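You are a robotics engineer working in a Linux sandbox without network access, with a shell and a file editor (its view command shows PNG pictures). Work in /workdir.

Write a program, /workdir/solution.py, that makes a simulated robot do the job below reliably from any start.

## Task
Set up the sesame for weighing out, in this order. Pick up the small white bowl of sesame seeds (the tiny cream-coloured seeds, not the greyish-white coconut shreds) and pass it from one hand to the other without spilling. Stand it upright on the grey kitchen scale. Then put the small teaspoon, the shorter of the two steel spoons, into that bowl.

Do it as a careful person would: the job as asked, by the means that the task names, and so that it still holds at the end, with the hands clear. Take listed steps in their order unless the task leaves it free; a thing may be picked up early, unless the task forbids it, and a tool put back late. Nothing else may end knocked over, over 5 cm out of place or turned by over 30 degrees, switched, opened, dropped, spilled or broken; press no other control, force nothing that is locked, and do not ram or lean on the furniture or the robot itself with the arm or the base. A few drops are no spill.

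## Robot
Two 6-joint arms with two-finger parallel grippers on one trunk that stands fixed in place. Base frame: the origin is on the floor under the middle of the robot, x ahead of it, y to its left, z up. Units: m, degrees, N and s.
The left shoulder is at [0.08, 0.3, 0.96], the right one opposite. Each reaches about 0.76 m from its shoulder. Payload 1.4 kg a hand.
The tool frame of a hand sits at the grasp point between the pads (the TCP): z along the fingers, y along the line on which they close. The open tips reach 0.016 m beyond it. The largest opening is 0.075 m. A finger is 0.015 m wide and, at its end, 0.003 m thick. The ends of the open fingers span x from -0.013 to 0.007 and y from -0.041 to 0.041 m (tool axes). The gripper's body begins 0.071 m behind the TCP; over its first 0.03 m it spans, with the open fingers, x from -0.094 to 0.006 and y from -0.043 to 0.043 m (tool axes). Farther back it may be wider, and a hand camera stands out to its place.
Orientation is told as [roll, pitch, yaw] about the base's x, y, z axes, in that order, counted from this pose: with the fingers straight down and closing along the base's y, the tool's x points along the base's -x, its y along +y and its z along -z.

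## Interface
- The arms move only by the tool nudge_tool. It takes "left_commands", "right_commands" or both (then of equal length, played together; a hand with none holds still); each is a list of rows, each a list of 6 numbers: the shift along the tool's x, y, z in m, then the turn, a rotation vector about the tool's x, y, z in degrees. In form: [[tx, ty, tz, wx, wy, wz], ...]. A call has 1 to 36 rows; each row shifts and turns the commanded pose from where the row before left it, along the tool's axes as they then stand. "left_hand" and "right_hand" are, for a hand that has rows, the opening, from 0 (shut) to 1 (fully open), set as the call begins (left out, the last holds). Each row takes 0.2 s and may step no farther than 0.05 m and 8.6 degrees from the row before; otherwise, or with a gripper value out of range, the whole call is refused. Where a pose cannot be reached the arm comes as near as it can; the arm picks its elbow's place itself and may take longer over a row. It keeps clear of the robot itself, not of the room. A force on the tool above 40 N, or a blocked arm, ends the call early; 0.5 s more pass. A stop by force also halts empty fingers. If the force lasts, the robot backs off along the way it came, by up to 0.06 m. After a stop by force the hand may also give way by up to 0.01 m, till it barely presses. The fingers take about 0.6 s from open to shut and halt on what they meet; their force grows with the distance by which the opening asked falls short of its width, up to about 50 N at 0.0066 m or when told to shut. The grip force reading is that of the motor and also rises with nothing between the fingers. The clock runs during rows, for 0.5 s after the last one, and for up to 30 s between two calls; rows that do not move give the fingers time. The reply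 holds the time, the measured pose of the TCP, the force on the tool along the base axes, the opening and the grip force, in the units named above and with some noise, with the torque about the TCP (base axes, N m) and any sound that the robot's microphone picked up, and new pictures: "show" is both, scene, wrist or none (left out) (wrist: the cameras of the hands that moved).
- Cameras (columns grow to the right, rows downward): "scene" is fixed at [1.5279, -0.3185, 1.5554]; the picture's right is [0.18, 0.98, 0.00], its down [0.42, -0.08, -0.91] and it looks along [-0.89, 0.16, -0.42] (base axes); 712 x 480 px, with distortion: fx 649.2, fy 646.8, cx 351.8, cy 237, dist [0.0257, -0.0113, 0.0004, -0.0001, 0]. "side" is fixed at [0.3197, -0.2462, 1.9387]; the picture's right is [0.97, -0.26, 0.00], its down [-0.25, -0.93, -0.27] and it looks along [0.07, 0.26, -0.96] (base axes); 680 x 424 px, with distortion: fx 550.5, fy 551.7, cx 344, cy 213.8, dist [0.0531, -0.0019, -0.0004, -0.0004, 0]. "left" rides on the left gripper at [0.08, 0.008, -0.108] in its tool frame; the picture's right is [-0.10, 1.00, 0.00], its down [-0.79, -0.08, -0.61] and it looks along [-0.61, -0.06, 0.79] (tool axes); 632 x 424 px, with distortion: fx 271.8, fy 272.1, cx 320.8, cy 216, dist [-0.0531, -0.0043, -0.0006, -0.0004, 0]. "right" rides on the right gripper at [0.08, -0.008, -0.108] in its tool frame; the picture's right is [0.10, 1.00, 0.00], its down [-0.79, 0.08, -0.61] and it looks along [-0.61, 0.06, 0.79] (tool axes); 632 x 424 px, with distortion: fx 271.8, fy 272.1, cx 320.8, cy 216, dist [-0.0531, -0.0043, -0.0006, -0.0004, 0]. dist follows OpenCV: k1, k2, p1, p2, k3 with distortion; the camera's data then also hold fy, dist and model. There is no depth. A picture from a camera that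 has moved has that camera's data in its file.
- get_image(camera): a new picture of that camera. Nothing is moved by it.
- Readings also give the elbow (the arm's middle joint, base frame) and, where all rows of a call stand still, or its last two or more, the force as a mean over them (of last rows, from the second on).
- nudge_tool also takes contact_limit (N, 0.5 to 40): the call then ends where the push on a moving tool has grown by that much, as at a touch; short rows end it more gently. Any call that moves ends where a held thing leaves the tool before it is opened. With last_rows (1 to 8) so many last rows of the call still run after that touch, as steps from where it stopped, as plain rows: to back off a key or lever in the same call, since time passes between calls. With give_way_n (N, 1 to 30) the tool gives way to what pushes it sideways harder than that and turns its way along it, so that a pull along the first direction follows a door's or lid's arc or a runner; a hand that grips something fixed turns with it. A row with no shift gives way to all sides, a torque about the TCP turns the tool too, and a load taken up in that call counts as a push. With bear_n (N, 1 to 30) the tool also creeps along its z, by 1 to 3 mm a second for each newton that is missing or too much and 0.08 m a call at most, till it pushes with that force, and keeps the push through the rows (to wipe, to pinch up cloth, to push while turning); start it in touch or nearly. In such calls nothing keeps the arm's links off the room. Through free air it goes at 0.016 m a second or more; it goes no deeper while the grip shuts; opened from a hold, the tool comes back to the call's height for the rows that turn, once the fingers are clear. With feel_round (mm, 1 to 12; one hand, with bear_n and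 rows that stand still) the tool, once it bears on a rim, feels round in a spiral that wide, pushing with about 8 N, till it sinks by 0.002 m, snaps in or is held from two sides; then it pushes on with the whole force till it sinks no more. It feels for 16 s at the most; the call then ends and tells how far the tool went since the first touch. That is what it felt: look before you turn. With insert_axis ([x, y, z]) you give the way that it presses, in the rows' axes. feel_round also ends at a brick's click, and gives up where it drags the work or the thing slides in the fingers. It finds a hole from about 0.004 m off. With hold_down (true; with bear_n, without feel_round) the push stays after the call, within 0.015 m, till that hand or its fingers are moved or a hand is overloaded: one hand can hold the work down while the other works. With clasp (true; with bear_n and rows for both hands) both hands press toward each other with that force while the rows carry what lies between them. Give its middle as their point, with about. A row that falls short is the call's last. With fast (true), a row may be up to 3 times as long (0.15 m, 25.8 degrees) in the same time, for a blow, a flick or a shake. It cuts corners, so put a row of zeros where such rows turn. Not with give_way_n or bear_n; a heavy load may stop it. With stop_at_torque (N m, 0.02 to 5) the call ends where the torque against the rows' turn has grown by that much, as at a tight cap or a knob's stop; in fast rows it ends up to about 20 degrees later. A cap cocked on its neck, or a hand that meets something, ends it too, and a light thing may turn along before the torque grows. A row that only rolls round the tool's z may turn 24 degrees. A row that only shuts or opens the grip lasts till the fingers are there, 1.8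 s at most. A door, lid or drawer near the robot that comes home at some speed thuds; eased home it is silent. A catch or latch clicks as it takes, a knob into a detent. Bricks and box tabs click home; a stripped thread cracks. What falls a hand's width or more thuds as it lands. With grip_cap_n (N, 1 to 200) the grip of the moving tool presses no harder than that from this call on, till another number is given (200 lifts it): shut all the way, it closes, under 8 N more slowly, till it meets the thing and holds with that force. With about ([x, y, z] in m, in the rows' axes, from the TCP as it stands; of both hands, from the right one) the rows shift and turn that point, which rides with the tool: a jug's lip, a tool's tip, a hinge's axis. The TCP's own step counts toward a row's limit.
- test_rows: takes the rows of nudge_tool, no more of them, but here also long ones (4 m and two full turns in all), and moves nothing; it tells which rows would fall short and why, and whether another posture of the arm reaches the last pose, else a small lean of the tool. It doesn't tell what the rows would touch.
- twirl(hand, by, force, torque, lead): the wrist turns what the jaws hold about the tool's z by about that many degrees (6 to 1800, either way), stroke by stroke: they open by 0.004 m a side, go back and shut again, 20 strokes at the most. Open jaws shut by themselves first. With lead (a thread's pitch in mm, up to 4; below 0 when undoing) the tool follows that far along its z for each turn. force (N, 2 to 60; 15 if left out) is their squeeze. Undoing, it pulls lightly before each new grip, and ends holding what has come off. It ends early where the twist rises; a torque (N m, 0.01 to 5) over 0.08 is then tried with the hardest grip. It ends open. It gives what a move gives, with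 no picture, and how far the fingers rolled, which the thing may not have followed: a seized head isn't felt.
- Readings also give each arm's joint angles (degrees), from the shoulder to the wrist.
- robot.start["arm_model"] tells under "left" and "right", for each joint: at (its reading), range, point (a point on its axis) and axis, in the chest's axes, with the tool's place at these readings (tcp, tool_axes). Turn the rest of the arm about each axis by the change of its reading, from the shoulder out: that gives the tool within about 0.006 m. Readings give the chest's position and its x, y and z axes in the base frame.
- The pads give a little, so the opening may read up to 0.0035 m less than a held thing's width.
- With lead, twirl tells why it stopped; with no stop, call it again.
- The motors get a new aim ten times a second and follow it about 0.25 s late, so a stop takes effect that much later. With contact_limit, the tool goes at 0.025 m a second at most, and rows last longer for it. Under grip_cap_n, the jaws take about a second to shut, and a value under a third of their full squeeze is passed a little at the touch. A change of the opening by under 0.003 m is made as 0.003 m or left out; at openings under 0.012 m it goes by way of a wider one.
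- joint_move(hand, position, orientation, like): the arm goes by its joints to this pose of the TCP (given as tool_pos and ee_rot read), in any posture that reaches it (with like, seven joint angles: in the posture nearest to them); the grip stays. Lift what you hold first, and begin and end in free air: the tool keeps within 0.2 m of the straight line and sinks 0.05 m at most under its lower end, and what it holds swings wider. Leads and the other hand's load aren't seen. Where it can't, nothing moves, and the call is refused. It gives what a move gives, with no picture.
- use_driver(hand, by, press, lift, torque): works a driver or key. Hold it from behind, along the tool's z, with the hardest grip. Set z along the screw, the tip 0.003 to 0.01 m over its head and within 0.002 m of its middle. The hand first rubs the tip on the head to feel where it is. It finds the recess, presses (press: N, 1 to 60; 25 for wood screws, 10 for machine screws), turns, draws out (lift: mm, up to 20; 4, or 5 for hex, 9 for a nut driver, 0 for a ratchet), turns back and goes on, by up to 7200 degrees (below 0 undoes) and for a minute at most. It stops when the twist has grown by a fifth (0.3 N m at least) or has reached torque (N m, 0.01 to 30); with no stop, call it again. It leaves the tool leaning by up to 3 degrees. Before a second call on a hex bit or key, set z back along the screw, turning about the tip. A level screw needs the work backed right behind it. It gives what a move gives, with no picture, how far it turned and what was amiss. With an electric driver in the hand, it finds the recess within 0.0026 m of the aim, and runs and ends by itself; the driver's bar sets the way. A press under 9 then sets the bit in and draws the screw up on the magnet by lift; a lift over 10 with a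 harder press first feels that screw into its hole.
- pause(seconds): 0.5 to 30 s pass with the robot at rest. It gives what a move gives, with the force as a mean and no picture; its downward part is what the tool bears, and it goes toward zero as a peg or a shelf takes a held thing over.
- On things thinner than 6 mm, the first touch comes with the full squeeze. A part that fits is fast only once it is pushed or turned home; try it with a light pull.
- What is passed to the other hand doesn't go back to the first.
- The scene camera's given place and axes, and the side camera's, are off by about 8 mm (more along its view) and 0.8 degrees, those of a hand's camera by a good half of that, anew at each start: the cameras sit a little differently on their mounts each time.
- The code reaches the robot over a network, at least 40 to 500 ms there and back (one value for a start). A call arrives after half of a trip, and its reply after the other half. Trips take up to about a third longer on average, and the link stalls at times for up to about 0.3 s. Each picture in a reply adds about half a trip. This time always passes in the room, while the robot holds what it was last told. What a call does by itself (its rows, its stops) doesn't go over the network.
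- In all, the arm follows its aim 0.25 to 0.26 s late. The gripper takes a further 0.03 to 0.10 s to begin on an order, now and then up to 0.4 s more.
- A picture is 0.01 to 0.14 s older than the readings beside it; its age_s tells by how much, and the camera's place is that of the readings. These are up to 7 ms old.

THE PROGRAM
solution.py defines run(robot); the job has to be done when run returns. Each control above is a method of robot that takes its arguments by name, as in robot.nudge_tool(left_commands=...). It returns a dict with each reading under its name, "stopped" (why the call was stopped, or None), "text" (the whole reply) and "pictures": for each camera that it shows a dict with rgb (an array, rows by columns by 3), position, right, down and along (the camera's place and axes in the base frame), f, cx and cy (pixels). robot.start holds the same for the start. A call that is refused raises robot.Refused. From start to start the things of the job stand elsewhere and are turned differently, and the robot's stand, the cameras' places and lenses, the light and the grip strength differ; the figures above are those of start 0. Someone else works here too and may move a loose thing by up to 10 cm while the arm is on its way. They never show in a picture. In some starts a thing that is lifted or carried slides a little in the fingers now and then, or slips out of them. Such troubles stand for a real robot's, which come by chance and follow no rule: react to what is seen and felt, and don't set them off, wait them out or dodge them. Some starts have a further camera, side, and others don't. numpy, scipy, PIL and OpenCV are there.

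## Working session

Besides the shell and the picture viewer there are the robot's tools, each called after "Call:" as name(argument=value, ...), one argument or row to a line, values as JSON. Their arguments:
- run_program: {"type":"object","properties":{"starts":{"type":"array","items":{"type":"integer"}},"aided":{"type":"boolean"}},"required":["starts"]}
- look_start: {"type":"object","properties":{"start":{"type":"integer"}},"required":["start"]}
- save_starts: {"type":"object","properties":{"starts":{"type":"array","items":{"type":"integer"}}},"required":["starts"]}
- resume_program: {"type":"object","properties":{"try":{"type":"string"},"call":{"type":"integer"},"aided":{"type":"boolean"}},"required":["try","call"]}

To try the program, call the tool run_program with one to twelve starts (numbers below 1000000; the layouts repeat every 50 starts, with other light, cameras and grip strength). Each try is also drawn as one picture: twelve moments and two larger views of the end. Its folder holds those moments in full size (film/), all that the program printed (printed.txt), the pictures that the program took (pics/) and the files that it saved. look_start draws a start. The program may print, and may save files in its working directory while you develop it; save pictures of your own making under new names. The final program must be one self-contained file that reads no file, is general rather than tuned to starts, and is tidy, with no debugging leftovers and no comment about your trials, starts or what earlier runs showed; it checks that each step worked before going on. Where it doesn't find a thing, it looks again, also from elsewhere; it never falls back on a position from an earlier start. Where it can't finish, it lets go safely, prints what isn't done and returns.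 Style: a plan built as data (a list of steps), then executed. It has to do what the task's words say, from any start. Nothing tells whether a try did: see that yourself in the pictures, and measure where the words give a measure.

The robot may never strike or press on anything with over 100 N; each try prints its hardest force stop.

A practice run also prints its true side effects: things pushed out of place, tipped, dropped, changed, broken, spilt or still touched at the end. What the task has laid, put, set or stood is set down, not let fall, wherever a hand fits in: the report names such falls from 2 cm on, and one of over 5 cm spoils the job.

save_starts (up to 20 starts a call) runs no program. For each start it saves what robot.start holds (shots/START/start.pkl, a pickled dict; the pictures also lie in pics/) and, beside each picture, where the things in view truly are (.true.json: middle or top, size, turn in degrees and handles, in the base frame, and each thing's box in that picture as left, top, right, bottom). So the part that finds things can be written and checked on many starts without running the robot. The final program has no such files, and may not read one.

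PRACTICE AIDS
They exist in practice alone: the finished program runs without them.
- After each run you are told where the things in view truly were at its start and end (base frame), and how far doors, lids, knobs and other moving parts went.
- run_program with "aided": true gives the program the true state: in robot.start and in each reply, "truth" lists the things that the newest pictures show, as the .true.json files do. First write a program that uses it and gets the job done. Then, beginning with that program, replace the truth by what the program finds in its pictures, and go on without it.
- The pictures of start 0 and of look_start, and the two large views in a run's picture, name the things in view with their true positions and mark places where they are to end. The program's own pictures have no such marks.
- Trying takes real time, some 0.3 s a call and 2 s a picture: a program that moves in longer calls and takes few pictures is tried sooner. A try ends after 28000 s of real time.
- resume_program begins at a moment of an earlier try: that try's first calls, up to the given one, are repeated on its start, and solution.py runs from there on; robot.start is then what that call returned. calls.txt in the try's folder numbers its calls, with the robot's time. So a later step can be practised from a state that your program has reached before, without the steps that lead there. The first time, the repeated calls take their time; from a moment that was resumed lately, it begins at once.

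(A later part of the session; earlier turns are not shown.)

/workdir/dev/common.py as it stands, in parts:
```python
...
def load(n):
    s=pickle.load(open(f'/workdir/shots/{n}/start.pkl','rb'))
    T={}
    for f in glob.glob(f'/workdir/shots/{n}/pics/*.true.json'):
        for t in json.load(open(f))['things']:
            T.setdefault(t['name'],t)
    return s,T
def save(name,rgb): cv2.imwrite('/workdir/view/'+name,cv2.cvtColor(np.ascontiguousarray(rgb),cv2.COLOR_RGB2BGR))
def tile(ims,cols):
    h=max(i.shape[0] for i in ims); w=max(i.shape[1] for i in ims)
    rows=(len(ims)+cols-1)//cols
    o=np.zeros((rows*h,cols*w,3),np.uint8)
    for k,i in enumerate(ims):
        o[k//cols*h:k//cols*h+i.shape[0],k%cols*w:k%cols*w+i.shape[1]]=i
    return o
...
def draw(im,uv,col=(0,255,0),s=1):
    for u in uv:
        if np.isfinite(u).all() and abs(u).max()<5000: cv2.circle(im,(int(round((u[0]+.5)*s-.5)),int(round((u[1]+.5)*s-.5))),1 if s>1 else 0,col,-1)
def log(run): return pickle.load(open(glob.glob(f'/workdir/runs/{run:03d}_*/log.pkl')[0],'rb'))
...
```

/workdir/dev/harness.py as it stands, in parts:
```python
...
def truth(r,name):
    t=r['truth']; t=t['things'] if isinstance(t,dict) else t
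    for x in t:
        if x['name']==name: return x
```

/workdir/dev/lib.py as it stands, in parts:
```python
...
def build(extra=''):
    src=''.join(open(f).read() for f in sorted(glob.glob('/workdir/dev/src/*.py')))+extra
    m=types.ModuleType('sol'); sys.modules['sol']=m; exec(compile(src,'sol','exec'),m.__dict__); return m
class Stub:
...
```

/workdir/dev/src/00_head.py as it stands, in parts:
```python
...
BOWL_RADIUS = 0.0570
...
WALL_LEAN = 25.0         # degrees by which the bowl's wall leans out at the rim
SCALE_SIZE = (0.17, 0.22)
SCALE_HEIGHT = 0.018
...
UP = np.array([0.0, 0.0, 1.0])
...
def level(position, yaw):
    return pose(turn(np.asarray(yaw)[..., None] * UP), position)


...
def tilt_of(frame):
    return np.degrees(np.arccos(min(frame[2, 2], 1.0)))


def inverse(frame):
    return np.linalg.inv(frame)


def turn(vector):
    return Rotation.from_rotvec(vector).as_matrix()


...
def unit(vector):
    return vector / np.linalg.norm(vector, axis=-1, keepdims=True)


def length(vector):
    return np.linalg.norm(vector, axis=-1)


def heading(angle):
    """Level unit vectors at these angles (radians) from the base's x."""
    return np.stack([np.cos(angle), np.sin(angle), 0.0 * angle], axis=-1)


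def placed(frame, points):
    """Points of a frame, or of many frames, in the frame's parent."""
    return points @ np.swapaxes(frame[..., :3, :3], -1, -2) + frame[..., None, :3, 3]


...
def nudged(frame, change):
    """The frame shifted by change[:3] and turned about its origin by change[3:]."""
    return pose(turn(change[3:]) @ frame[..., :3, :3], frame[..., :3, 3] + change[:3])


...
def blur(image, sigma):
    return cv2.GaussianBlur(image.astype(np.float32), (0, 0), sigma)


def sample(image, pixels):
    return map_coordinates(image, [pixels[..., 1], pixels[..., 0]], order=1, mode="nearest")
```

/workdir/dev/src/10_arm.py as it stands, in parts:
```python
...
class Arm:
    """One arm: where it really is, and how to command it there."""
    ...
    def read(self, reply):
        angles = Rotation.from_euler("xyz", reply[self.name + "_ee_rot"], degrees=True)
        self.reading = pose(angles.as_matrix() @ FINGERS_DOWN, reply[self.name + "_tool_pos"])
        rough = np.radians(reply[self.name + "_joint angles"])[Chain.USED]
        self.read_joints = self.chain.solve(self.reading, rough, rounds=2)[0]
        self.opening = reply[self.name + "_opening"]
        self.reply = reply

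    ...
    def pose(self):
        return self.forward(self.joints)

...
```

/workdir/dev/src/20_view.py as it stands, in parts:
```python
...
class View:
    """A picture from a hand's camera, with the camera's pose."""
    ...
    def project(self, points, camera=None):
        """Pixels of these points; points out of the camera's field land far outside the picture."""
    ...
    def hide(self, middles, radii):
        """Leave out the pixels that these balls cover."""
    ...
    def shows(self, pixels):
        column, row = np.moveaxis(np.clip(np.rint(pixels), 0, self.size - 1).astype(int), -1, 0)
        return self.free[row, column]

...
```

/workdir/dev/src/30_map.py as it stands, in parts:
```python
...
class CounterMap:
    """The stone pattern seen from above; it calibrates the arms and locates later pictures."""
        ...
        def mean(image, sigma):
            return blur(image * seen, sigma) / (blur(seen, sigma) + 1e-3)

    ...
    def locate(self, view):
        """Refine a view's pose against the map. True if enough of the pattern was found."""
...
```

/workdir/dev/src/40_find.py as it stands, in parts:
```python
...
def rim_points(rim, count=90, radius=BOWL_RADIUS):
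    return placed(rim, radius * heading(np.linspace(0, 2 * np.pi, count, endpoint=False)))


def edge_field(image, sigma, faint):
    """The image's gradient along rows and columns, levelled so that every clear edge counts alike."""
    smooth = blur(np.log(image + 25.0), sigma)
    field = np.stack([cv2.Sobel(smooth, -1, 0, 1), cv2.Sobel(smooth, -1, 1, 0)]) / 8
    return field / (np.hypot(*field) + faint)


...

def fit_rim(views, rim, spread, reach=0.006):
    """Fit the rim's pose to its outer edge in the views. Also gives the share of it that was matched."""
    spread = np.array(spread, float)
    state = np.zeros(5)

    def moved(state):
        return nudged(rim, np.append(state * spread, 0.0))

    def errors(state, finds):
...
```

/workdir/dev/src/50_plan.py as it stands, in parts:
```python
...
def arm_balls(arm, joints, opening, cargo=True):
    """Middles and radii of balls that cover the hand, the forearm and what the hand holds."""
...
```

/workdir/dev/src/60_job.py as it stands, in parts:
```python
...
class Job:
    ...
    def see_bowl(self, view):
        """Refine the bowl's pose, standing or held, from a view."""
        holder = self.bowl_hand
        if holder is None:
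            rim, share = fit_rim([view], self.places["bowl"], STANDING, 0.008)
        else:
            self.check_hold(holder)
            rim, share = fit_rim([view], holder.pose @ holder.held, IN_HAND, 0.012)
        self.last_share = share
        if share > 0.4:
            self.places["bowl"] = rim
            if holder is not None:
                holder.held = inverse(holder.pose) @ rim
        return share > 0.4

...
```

View /workdir/runs/008_start0/film.png

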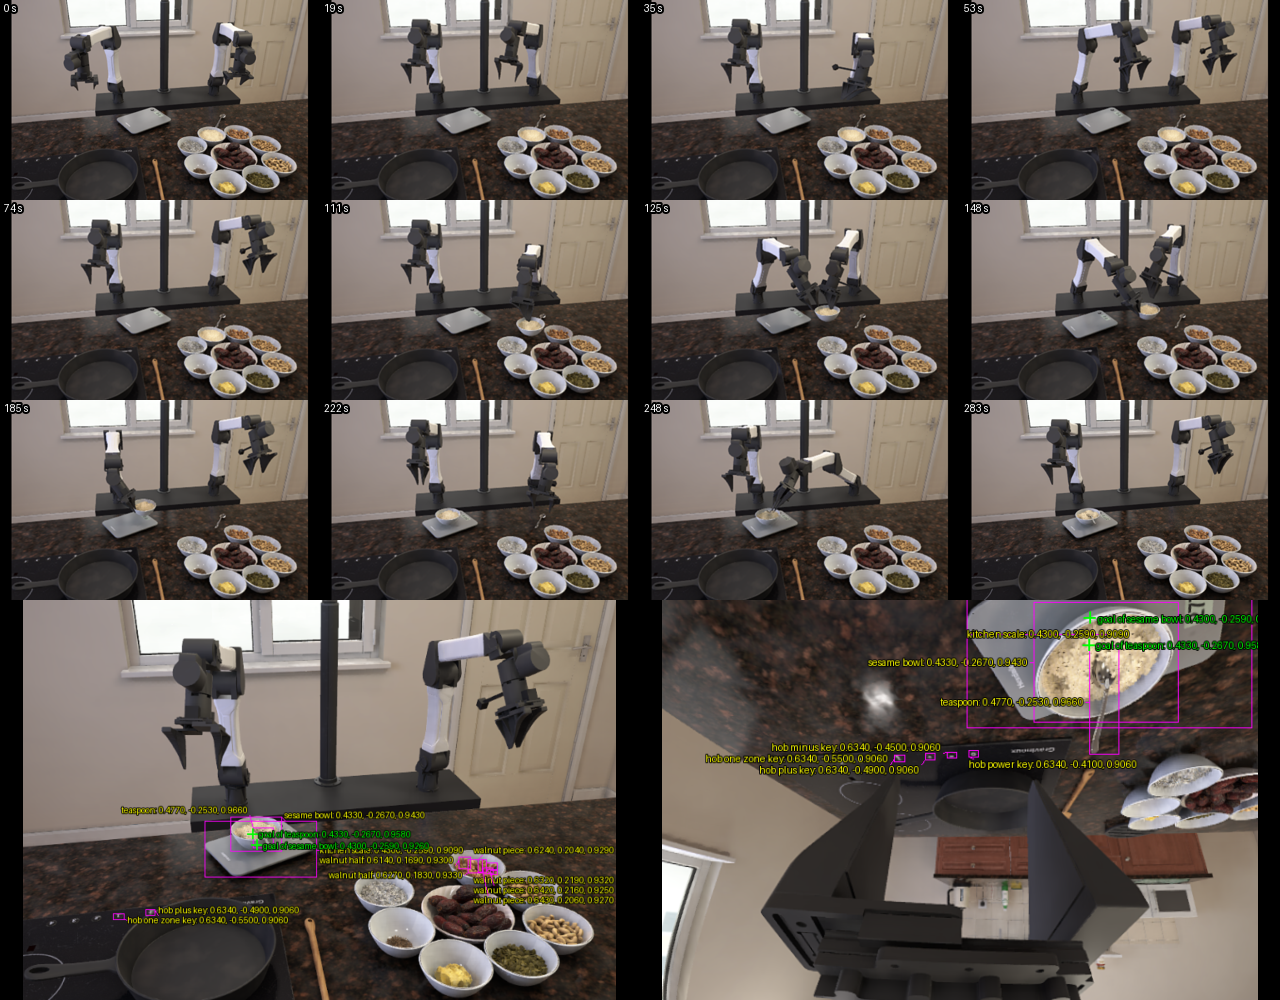

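```bash
cd /workdir/dev; python3 -c "
from common import *
ims=[]
for p in ['008_start0/pics/133_right.png','008_start0/pics/145_right.png']+sorted(glob.glob('/workdir/runs/008_start10/pics/1*_*t.png'))[-2:]:
    p=p if p[0]=='/' else '/workdir/runs/'+p
    ims.append(cv2.imread(p)[...,::-1])
save('a.png',tile(ims,2))
"; grep -v '^\[[0-9]*\] \(glide\|travel\|settle\)' ../runs/008_start10/notes.txt | cut -c1-260 | sed 's/scale=.*teaspoon/ts/' 
```

```text
[0] ===== map the counter t 0.0
[38] note scale (array([ 0.502, -0.195,  0.918]), 27) 0.83
[38] note bowl (array([0.6925, 0.0105, 0.9485]), 0) 0.0
[38] note spoon (array([0.5292, 0.1269, 0.9   ]), 120) 0.0
[38]       took 58.7
[38] ===== pick up the bowl t 74.0
[41] look left 203 drift [ 0.7  3.6 -2.1] [0.3 0.2 0.1] bowl=[0.687, 0.014, 0.925],y-90.0,t0,z[0.9, 0.949] ts=[0.523, 0.128, 0.907],y120.0,t0,z[0.9, 0.914]
[41] see_bowl True 0.51 [0.6924 0.0114 0.9485] tilt [0. 0.]
[46] grip 0.0 l p=[ 0.6444 -0.0068  0.9443] q=[ 26  55  47  25  70 -46] F=[-0.9, 0.3, 0.8] o=0.0039
[51]       took 57.7
[51] ===== pass the bowl to the other hand t 114.2
[56] look right 452 drift [ 1.2 -3.  -0.2] [-0.2 -0.  -0.3] bowl=[0.472, 0.002, 0.961],y-134.0,t3,z[0.932, 0.989] ts=[0.523, 0.128, 0.907],y120.0,t0,z[0.9, 0.914]
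[57] see_bowl True 0.82 [0.4875 0.0031 0.9821] tilt [ 2.1 -4.8]
[61] look right 480 drift [ 1.1 -3.  -0.1] [-0.2 -0.  -0.2] bowl=[0.463, -0.003, 0.965],y-134.0,t3,z[0.937, 0.992] ts=[0.523, 0.128, 0.907],y120.0,t0,z[0.9, 0.914]
[62] see_bowl True 0.72 [0.4838 0.0047 0.9826] tilt [ 0.8 -1.3]
[65] look right 451 drift [ 1.3 -3.3 -0.1] [-0.2  0.  -0.3] bowl=[0.463, -0.003, 0.965],y-134.0,t3,z[0.937, 0.992] ts=[0.523, 0.128, 0.907],y120.0,t0,z[0.9, 0.914]
[66] see_bowl True 0.74 [0.4839 0.0046 0.9829] tilt [ 0.7 -1.7]
[69] grip 0.0 r p=[ 0.4961 -0.0447  0.9752] q=[23 30 74 40 70 16] F=[0.1, -2.5, -0.5] o=0.009
[72] grip 0.022 l p=[0.4225 0.0142 0.9869] q=[ 26  13 103  26  39 -79] F=[3.0, -0.6, -0.9] o=0.0222
[74]       took 131.9
[74] ===== stand the bowl on the scale t 152.8
[79] look left 259 drift [ 0.3  0.1 -5.4] [ 1.  -0.  -0.3] bowl=[0.492, -0.197, 0.973],y-146.0,t8,z[0.94, 1.006] ts=[0.523, 0.128, 0.907],y120.0,t0,z[0.9, 0.914]
[80] see_bowl True 0.96 [ 0.5008 -0.1944  1.0013] tilt [6.7 3.9]
[80] note scale (array([ 0.502, -0.198,  0.918]), 27) 0.69
[84] note bowl (array([ 0.502 , -0.195 ,  0.9665]), -35) 0.96
[86] grip 0.022 r p=[ 0.5245 -0.2432  0.9459] q=[-4 27 87 36 53 -9] F=[3.6, -0.6, 1.3] o=0.0218
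[89] look left 321 drift [ 0.3  0.  -5.7] [ 1.  -0.1 -0.3] bowl=[0.499, -0.195, 0.943],y-147.0,t0,z[0.918, 0.967] ts=[0.523, 0.128, 0.907],y120.0,t0,z[0.9, 0.914]
[89] see_bowl True 0.96 [ 0.5049 -0.1963  0.9665] tilt [0. 0.]
[89]       took 133.7
[89] ===== pick up the teaspoon t 192.6
[93] look left 667 drift [-0.2 -0.3  0.1] [-0.   0.  -0.1] bowl=[0.499, -0.195, 0.943],y-147.0,t0,z[0.918, 0.967] ts=[0.523, 0.128, 0.907],y120.0,t0,z[0.9, 0.914]
[93] note spoon (array([0.5284, 0.1268, 0.9   ]), 121) 0.98
[96] look left 461 drift [ 1.1  2.5 -0.1] [-0.   0.1  0.1] bowl=[0.499, -0.195, 0.943],y-147.0,t0,z[0.918, 0.967] ts=[0.523, 0.128, 0.907],y120.0,t0,z[0.9, 0.914]
[102] grip 0.0 l p=[0.5407 0.1    0.9184] q=[ 25  44  59  54  88 -36] F=[1.2, 0.2, 4.0] o=0.0062
[104]       took 18.4
[104] ===== put the teaspoon into the bowl t 219.3
[108] look left 0 drift [0. 0. 0.] [0. 0. 0.] bowl=[0.499, -0.195, 0.943],y-147.0,t0,z[0.918, 0.967] ts=[0.458, -0.21, 1.004],y29.0,t49,z[0.954, 1.054]
[111] look right 385 drift [-0.2 -3.  -0.1] [ 0.3  0.1 -0.2] bowl=[0.499, -0.195, 0.943],y-147.0,t0,z[0.918, 0.967] ts=[0.458, -0.21, 1.004],y29.0,t49,z[0.954, 1.054]
[111] see_bowl True 0.88 [ 0.5059 -0.1985  0.9665] tilt [0. 0.]
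[119] grip 0.022 l p=[ 0.4407 -0.2139  0.9793] q=[ 43  46  70   2  36 -68] F=[-7.0, 6.4, -1.4] o=0.0222
[119] note spoon (array([ 0.4474, -0.2258,  0.983 ]), 25) 0.88
[120]       took 83.3
[120] ===== check the result and clear the hands t 253.4
[126] look right 1101 drift [-0.5  0.5 -0.7] [ 0.3 -0.1 -0. ] bowl=[0.499, -0.195, 0.943],y-147.0,t0,z[0.918, 0.967] ts=[0.455, -0.212, 0.965],y31.0,t14,z[0.941, 0.989]
[126] see_bowl True 0.99 [ 0.5045 -0.1978  0.9665] tilt [0. 0.]
[127]       took 30.5
```

View /workdir/view/a.png

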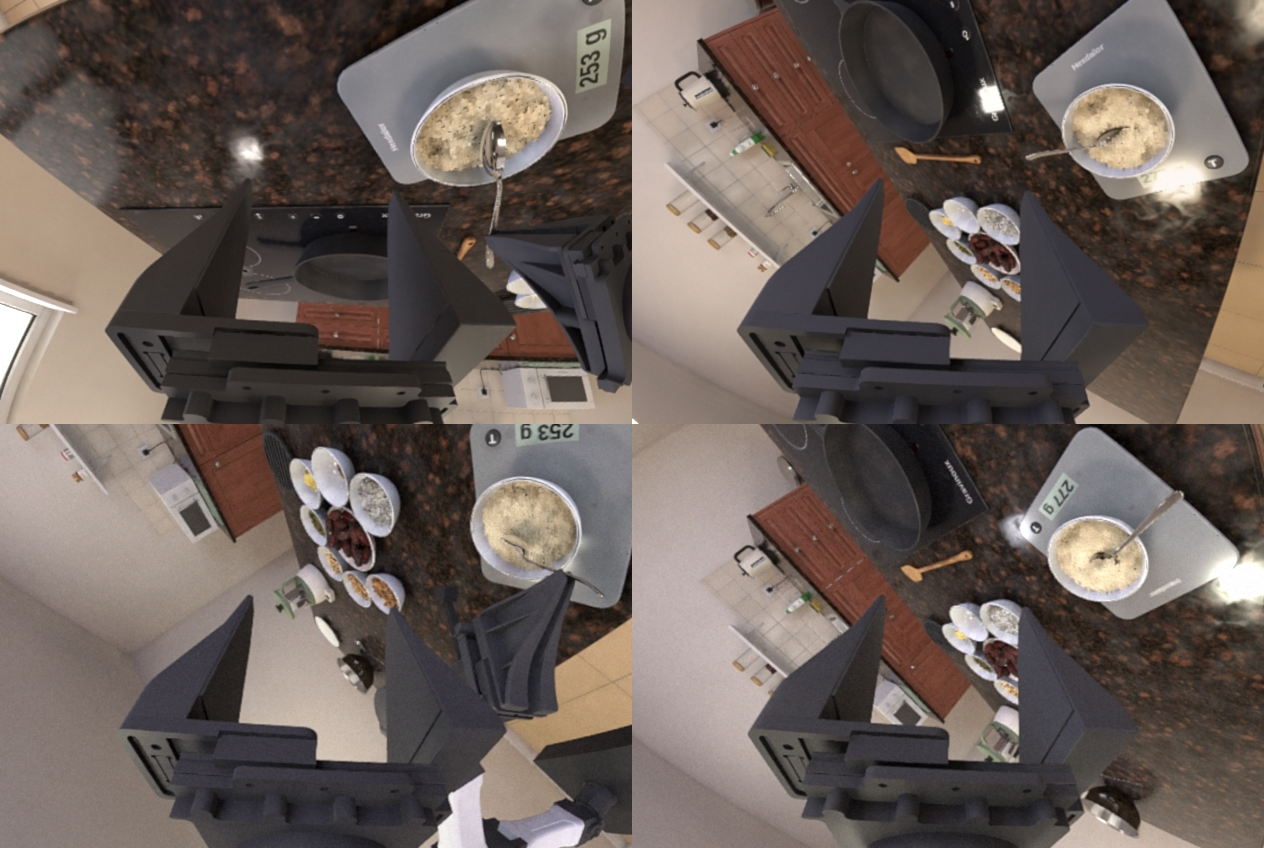

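```bash
cd /workdir/dev; cat lib.py; cat >> dbg.py <<'E'
E
cat > replay.py <<'E'
"""replay a logged run through the current code (no robot): returns job; hooks may be installed before"""
from common import *; import lib,time
np.set_printoptions(precision=4,suppress=True,linewidth=190)
class End(Exception): pass
def views_of(S,path):
    """all views of a run, located on that run's map"""
    L=pickle.load(open(path+'/log.pkl','rb')); cal=pickle.load(open(path+'/cal.pkl','rb'))
    rb=lib.Stub(L[0]['r']); arms={h:S.Arm(rb,h) for h in S.HANDS}; M=S.CounterMap(); M.pattern,M.known=cal['map']
    for h,a in arms.items(): a.offsets,a.eye=cal[h]
    out={}
    for i,e in enumerate(L):
        if e['tag'] in('nudge','pause'):
            for a in arms.values(): a.read(e['r'])
        if e['tag']=='image':
            h=e['args']['camera']; v=S.View(e['r']['pictures'][h],arms[h]); m=arms['left' if h=='right' else 'right']
            v.hide(*S.arm_balls(m,m.joints,m.opening,cargo=False)); v.truth={t['name']:t for t in e['r'].get('truth',[])}; v.tools={k:a.pose for k,a in arms.items()}
            out[i]=v
    return out,M,L
E
python3 -c "
from replay import *
S=lib.build()
ims=[]
for run,items in (('008_start10',[(56,[.4875,.0031,.9821],[2.1,-4.8]),(65,[.4839,.0046,.9829],[.7,-1.7])]),('008_start0',[(52,[.4843,.0016,.982],[-.2,-4.9]),(56,[.4758,-.0015,.9868],[-.3,-1])])):
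    V,M,L=views_of(S,'/workdir/runs/'+run)
    for i,p,t in items:
        v=V[i]; M.locate(v); t=np.radians(t); rim=S.pose(S.turn([-t[1],t[0],0]),p)
        im=v.rgb.copy(); im[~v.free]=im[~v.free]//2+np.array([40,0,0],np.uint8)
        draw(im,v.project(S.rim_points(rim)))
        T=v.truth['sesame bowl']; print(T, v.pose[:3,3])
        off=np.array([.005,-.002,0]) if '10' in run else np.array([-.003,-.007,0])
        draw(im,v.project(S.rim_points(S.level(np.array(T['centre'])+off+[0,0,.024],0.))),(255,0,0))
        ims.append(im)
save('a.png',tile(ims,2))
"
```

```text
import glob,types,sys
import common
def build(extra=''):
    src=''.join(open(f).read() for f in sorted(glob.glob('/workdir/dev/src/*.py')))+extra
    m=types.ModuleType('sol'); sys.modules['sol']=m; exec(compile(src,'sol','exec'),m.__dict__); return m
class Stub:
    def __init__(s,start): s.start=start
{'name': 'sesame bowl', 'centre': [0.472, 0.002, 0.961], 'size': [0.115, 0.114, 0.049], 'yaw': -134.0, 'tilt': 3, 'foot_top_z': [0.932, 0.989]} [ 0.387  -0.1388  1.0759]
{'name': 'sesame bowl', 'centre': [0.463, -0.003, 0.965], 'size': [0.115, 0.114, 0.049], 'yaw': -134.0, 'tilt': 3, 'foot_top_z': [0.937, 0.992]} [ 0.392  -0.1344  1.0682]
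{'name': 'sesame bowl', 'centre': [0.48, 0.004, 0.96], 'size': [0.115, 0.114, 0.049], 'yaw': -126.0, 'tilt': 5, 'foot_top_z': [0.93, 0.989]} [ 0.3901 -0.1342  1.0742]
{'name': 'sesame bowl', 'centre': [0.471, -0.001, 0.965], 'size': [0.115, 0.114, 0.049], 'yaw': -126.0, 'tilt': 3, 'foot_top_z': [0.937, 0.993]} [ 0.3901 -0.134   1.0742]
```

View /workdir/view/a.png

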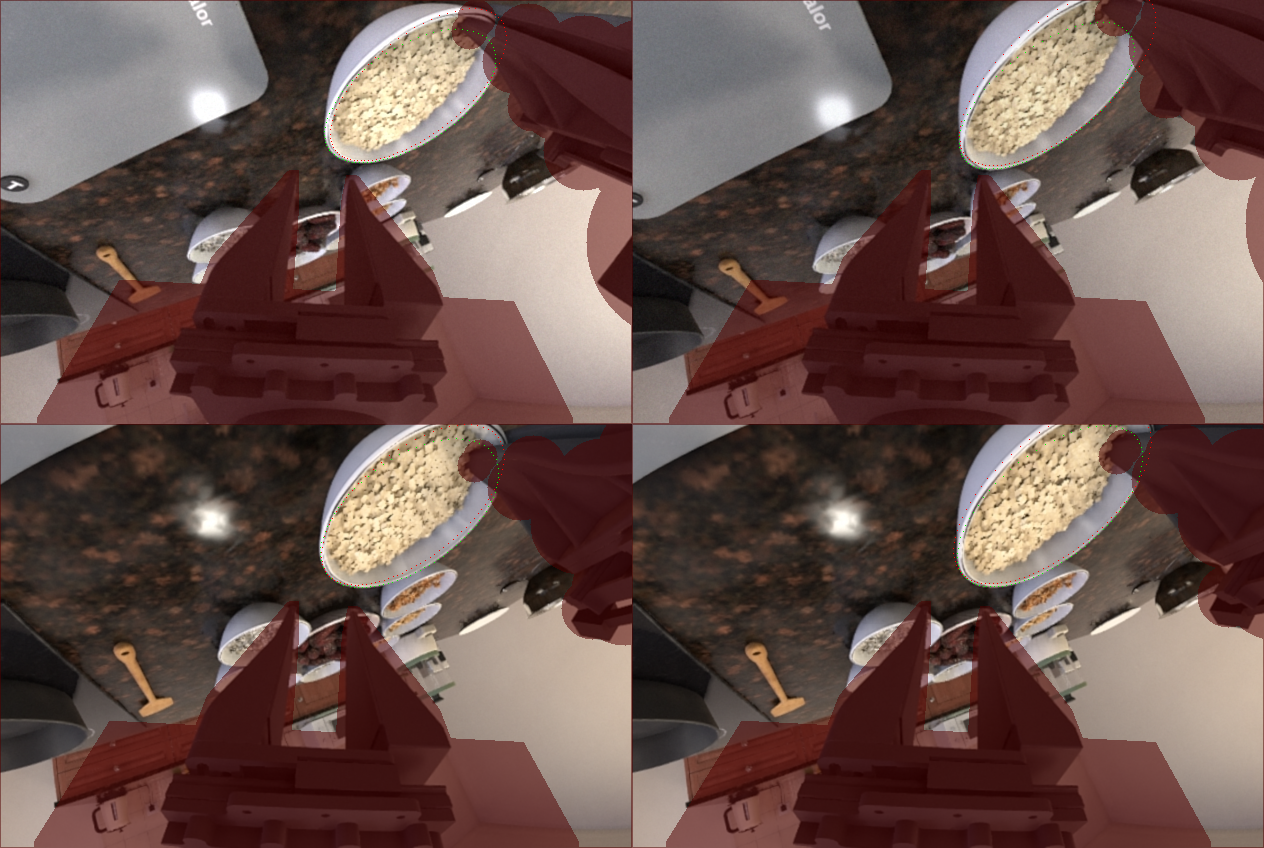

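```bash
cd /workdir/dev; cat > /tmp/e.py <<'E'
import re
p='/workdir/dev/src/40_find.py'; s=open(p).read()
s=s.replace('''def edge_field(''','''def bowl_outline(rim, view):
    """The points of a bowl, in its own frame, that make its outline in a view: on the rim or down the wall."""
    lean = np.radians(np.linspace(WALL_LEAN, 65, 40))[:, None]
    out = heading(np.linspace(0, 2 * np.pi, 90, endpoint=False))[:, None]
    normals = np.cos(lean) * out - np.sin(lean) * UP
    points = BOWL_RADIUS * out + WALL_CURVE * (normals - normals[:, :1])
    facing = (((inverse(rim) @ view.pose)[:3, 3] - points) * normals).sum(axis=-1) > 0
    return points[np.arange(len(points)), np.minimum(facing.sum(axis=1), len(lean) - 1)]


def edge_field(''',1)
a=s.index('def fit_rim')
s=s[:a]+'''def fit_rim(view, rim, spread, reach):
    """Fit the rim's pose to the bowl's outline in a view. Also gives the share of that which was matched."""
    state = np.zeros(5)

    def moved(state):
        return nudged(rim, np.append(state * spread, 0.0))

    def errors(state, points, pixels, normals):
        return ((view.project(placed(moved(state), points)) - pixels) * normals).sum(axis=1)

    def costs(state, finds, width):
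        misses = errors(state, *finds)
        return np.concatenate([state, np.sign(misses) * np.sqrt(np.log1p((misses / width) ** 2))])

    shade = blur(view.rgb.mean(axis=2) / 150, 0.7)
    for window in (reach, reach / 2, 0.002):
        points = bowl_outline(moved(state), view)
        pixels = view.project(placed(moved(state), points))
        normals = unit(np.roll(pixels, -1, axis=0) - np.roll(pixels, 1, axis=0) + 1e-9)[:, ::-1] * [1, -1]
        normals *= np.sign(((pixels - pixels.mean(axis=0)) * normals).sum())
        span = max(2.0, window * view.focal[0] / length(rim[:3, 3] - view.pose[:3, 3]))
        steps = np.arange(-span, span, 0.25)
        scan = pixels[:, None] + steps[:, None] * normals[:, None]
        drop = sample(shade, scan - 0.7 * normals[:, None]) - sample(shade, scan + 0.7 * normals[:, None])
        best = (np.sqrt(np.maximum(drop, 0)) * (1 - 0.5 * (steps / span) ** 2)).argmax(axis=1)
        shown = view.shows(scan).all(axis=1)
        which = np.flatnonzero(shown & (drop[np.arange(len(best)), best] > 0.04))
        finds = (points[which], scan[which, best[which]], normals[which])
        state = least_squares(costs, state, args=(finds, max(0.8, span / 4)), max_nfev=30).x
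    return moved(state), np.sum(np.abs(errors(state, *finds)) < 1.2) / max(shown.sum(), 40)


'''
open(p,'w').write(s)
p='/workdir/dev/src/00_head.py'; s=open(p).read()
s=s.replace('SCALE_SIZE =','WALL_CURVE = 0.075       # radius of the arc in which the wall runs down from there\nSCALE_SIZE =',1); open(p,'w').write(s)
p='/workdir/dev/src/60_job.py'; s=open(p).read()
s=s.replace('fit_rim([view],','fit_rim(view,'); open(p,'w').write(s)
E
python3 /tmp/e.py
cat > t11.py <<'E'
from replay import *
S=lib.build()
D=[]
for run,off,items in (('008_start10',[.005,-.002,0],[41,56,61,65,79,89,111,126]),('008_start0',[-.004,-.006,0],[41,52,56,73,80,89,106,116])):
    V,M,L=views_of(S,'/workdir/runs/'+run)
    for i in items:
        v=V[i]; M.locate(v); T=v.truth['sesame bowl']; D.append((run,i,v,np.array(T['centre'])+off+[0,0,.0238],T))
if __name__=='__main__':
  for lean,curve in ((25,.06),(25,.075),(25,.09),(20,.06),(20,.075),(15,.05),(15,.06),(15,.075)):
    S.WALL_LEAN,S.WALL_CURVE=lean,curve; o=[]
    for run,i,v,c,T in D:
        if i>70: continue
        held=i>45
        r,sh=S.fit_rim(v,S.level(c,0.),S.IN_HAND if held else S.STANDING,.012 if held else .008)
        o.append(f'{sh:.2f} {np.round((r[:3,3]-c)*1e3).astype(int)} {S.tilt_of(r):.0f}/{T["tilt"]}')
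    print(lean,curve,' | '.join(o))
E
python3 t11.py
```

```text
25 0.06 0.57 [ 5 -4  0] 0/0 | 0.86 [5 0 0] 3/3 | 0.78 [ 8  5 -1] 1/3 | 0.78 [ 8  5 -1] 1/3 | 0.76 [ 3 -1  0] 0/0 | 0.92 [ 0 -2  2] 4/5 | 0.91 [-13 -10   7] 6/3
25 0.075 0.55 [ 4 -4  0] 0/0 | 0.82 [ 8  2 -1] 4/3 | 0.88 [-11 -10   5] 5/3 | 0.90 [-11 -10   5] 6/3 | 0.77 [ 3 -1  0] 0/0 | 0.86 [ 0 -2  2] 4/5 | 0.91 [-12  -9   6] 6/3
25 0.09 0.57 [ 4 -4  0] 0/0 | 0.88 [-7 -9  4] 4/3 | 0.90 [-9 -9  4] 5/3 | 0.90 [-9 -9  4] 5/3 | 0.82 [ 3 -1  0] 0/0 | 0.82 [3 0 0] 4/5 | 0.93 [-11  -9   6] 5/3
20 0.06 0.59 [ 5 -4  0] 0/0 | 0.91 [-6 -8  3] 4/3 | 0.92 [-9 -9  5] 5/3 | 0.93 [-9 -8  4] 5/3 | 0.80 [ 3 -1  0] 0/0 | 0.83 [4 1 0] 4/5 | 0.93 [-10  -8   6] 5/3
20 0.075 0.59 [ 4 -4  0] 0/0 | 0.91 [-5 -7  3] 4/3 | 0.97 [-7 -7  4] 4/3 | 0.95 [-7 -7  3] 4/3 | 0.83 [ 4 -2  0] 0/0 | 0.92 [-5 -5  2] 7/5 | 0.97 [-8 -6  4] 5/3
15 0.05 0.58 [ 4 -4  0] 0/0 | 0.86 [-5 -7  3] 4/3 | 0.93 [-7 -7  4] 5/3 | 0.92 [-7 -7  4] 4/3 | 0.85 [ 4 -2  0] 0/0 | 0.91 [-4 -4  2] 7/5 | 0.93 [-7 -6  4] 5/3
15 0.06 0.59 [ 4 -4  0] 0/0 | 0.90 [-3 -6  2] 4/3 | 0.93 [-5 -6  3] 4/3 | 0.93 [-5 -5  3] 4/3 | 0.81 [ 4 -2  0] 0/0 | 0.92 [-4 -4  2] 6/5 | 0.93 [-6 -5  4] 4/3
15 0.075 0.39 [0 1 0] 0/0 | 0.97 [ 0 -4  1] 4/3 | 0.97 [-2 -3  2] 3/3 | 0.98 [-2 -3  2] 3/3 | 0.74 [ 4 -2  0] 0/0 | 0.98 [-3 -4  2] 5/5 | 0.95 [-3 -2  3] 3/3
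```

```bash
cd /workdir/dev; cat > /tmp/t.py <<'E'
import sys; sys.path.insert(0,'/workdir/dev')
from t11 import *
import itertools
res=[]
for R,lean,curve in itertools.product((.0565,.057,.0575,.058),(8,12,16,20),(.06,.08,.1,.13)):
    S.BOWL_RADIUS,S.WALL_LEAN,S.WALL_CURVE=R,lean,curve; sh=[]; er=[]; tl=[]
    for run,i,v,c,T in D:
        held=45<i<85
        r,s=S.fit_rim(v,S.level(c,0.),S.IN_HAND if held else S.STANDING,.012 if held else .008)
        sh.append(s)
        if held: er.append((r[:3,3]-c)*1e3); tl.append(S.tilt_of(r)-T['tilt'])
    er=np.array(er); res.append((np.mean(sh),R,lean,curve,np.sqrt((er**2).mean(0)).round(1),er[:,2].round(0),np.round(tl,0)))
for r in sorted(res,key=lambda r:-r[0])[:14]: print(round(r[0],3),*r[1:])
E
python3 /tmp/t.py; python3 -c "
from common import *
a=cv2.imread('/workdir/runs/008_start0/pics/068_right.png')[:200,290:540,::-1]; b=cv2.imread('/workdir/runs/008_start0/film/06_125s.png')[...,::-1]; print(b.shape)
c=cv2.imread('/workdir/runs/008_start10/pics/053_left.png')
b=b[230:310,390:490] if b.shape[1]>700 else b
save('a.png',tile([cv2.resize(a,None,fx=2.5,fy=2.5,interpolation=cv2.INTER_CUBIC),cv2.resize(b,None,fx=6,fy=6,interpolation=cv2.INTER_CUBIC) if b.shape[1]<200 else b],2))"
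```

```text
0.969 0.058 16 0.1 [2.6 1.4 1.1] [-0. -0. -0.  1.  1.  0.  2.  1.] [-0. -1. -1.  0. -1. -1. -1.  1.]
0.959 0.058 20 0.13 [2.4 1.3 1. ] [-0. -1. -1.  1.  1.  0.  2.  1.] [ 0. -1. -1. -0. -0. -0. -1.  1.]
0.956 0.058 16 0.08 [2.4 1.7 1.3] [-0.  1.  1.  1.  1.  1.  2.  2.] [ 1.  0.  0. -0.  0.  0. -0.  1.]
0.955 0.058 12 0.08 [2.8 1.7 1.1] [-0. -0. -0.  1.  0.  0.  2.  2.] [-0. -0. -1. -0. -1. -1.  0.  1.]
0.952 0.0575 16 0.1 [2.4 1.8 2.2] [1. 0. 0. 3. 1. 1. 4. 3.] [-0. -1. -1. -0. -0. -1. -1.  1.]
0.947 0.0575 20 0.13 [2.3 2.1 2.2] [ 1. -0. -0.  3.  2.  1.  5.  2.] [ 0. -1. -1. -0. -0. -0. -1.  1.]
0.946 0.058 20 0.1 [2.9 2.5 1.5] [1. 1. 1. 1. 0. 2. 2. 2.] [ 0.  1.  0. -0.  1.  1. -1.  1.]
0.943 0.057 16 0.1 [2.2 2.8 3.6] [1. 1. 1. 5. 1. 2. 7. 4.] [-0. -1. -1. -0. -0. -1. -1.  0.]
0.939 0.058 12 0.06 [2.5 1.6 1.4] [0. 1. 1. 2. 1. 1. 3. 1.] [ 0.  0.  0.  0. -0.  0. -0.  1.]
0.937 0.0575 12 0.08 [2.4 1.5 2.1] [0. 0. 0. 1. 1. 1. 5. 3.] [-0. -0. -1. -2. -1. -1.  0.  1.]
0.933 0.057 20 0.13 [2.3 3.3 3.6] [1. 1. 1. 5. 3. 2. 7. 4.] [ 0. -1. -1. -0. -0. -0. -1.  1.]
0.932 0.057 12 0.08 [2.2 2.1 3.4] [1. 1. 1. 3. 2. 2. 7. 5.] [-0. -0. -1. -2. -1. -1. -0.  2.]
0.932 0.0575 20 0.1 [3.2 3.8 2.7] [1. 2. 1. 3. 1. 3. 5. 4.] [ 0.  0.  0. -0.  1.  1. -1.  1.]
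0.93 0.0575 16 0.08 [2.6 3.  2.6] [1. 1. 1. 4. 2. 2. 5. 3.] [ 1.  0.  0. -0.  0.  0. -0.  1.]
(400, 640, 3)[ WARN:0@0.186] global loadsave.cpp:275 findDecoder imread_('/workdir/runs/008_start10/pics/053_left.png'): can't open/read file: check file path/integrity
```

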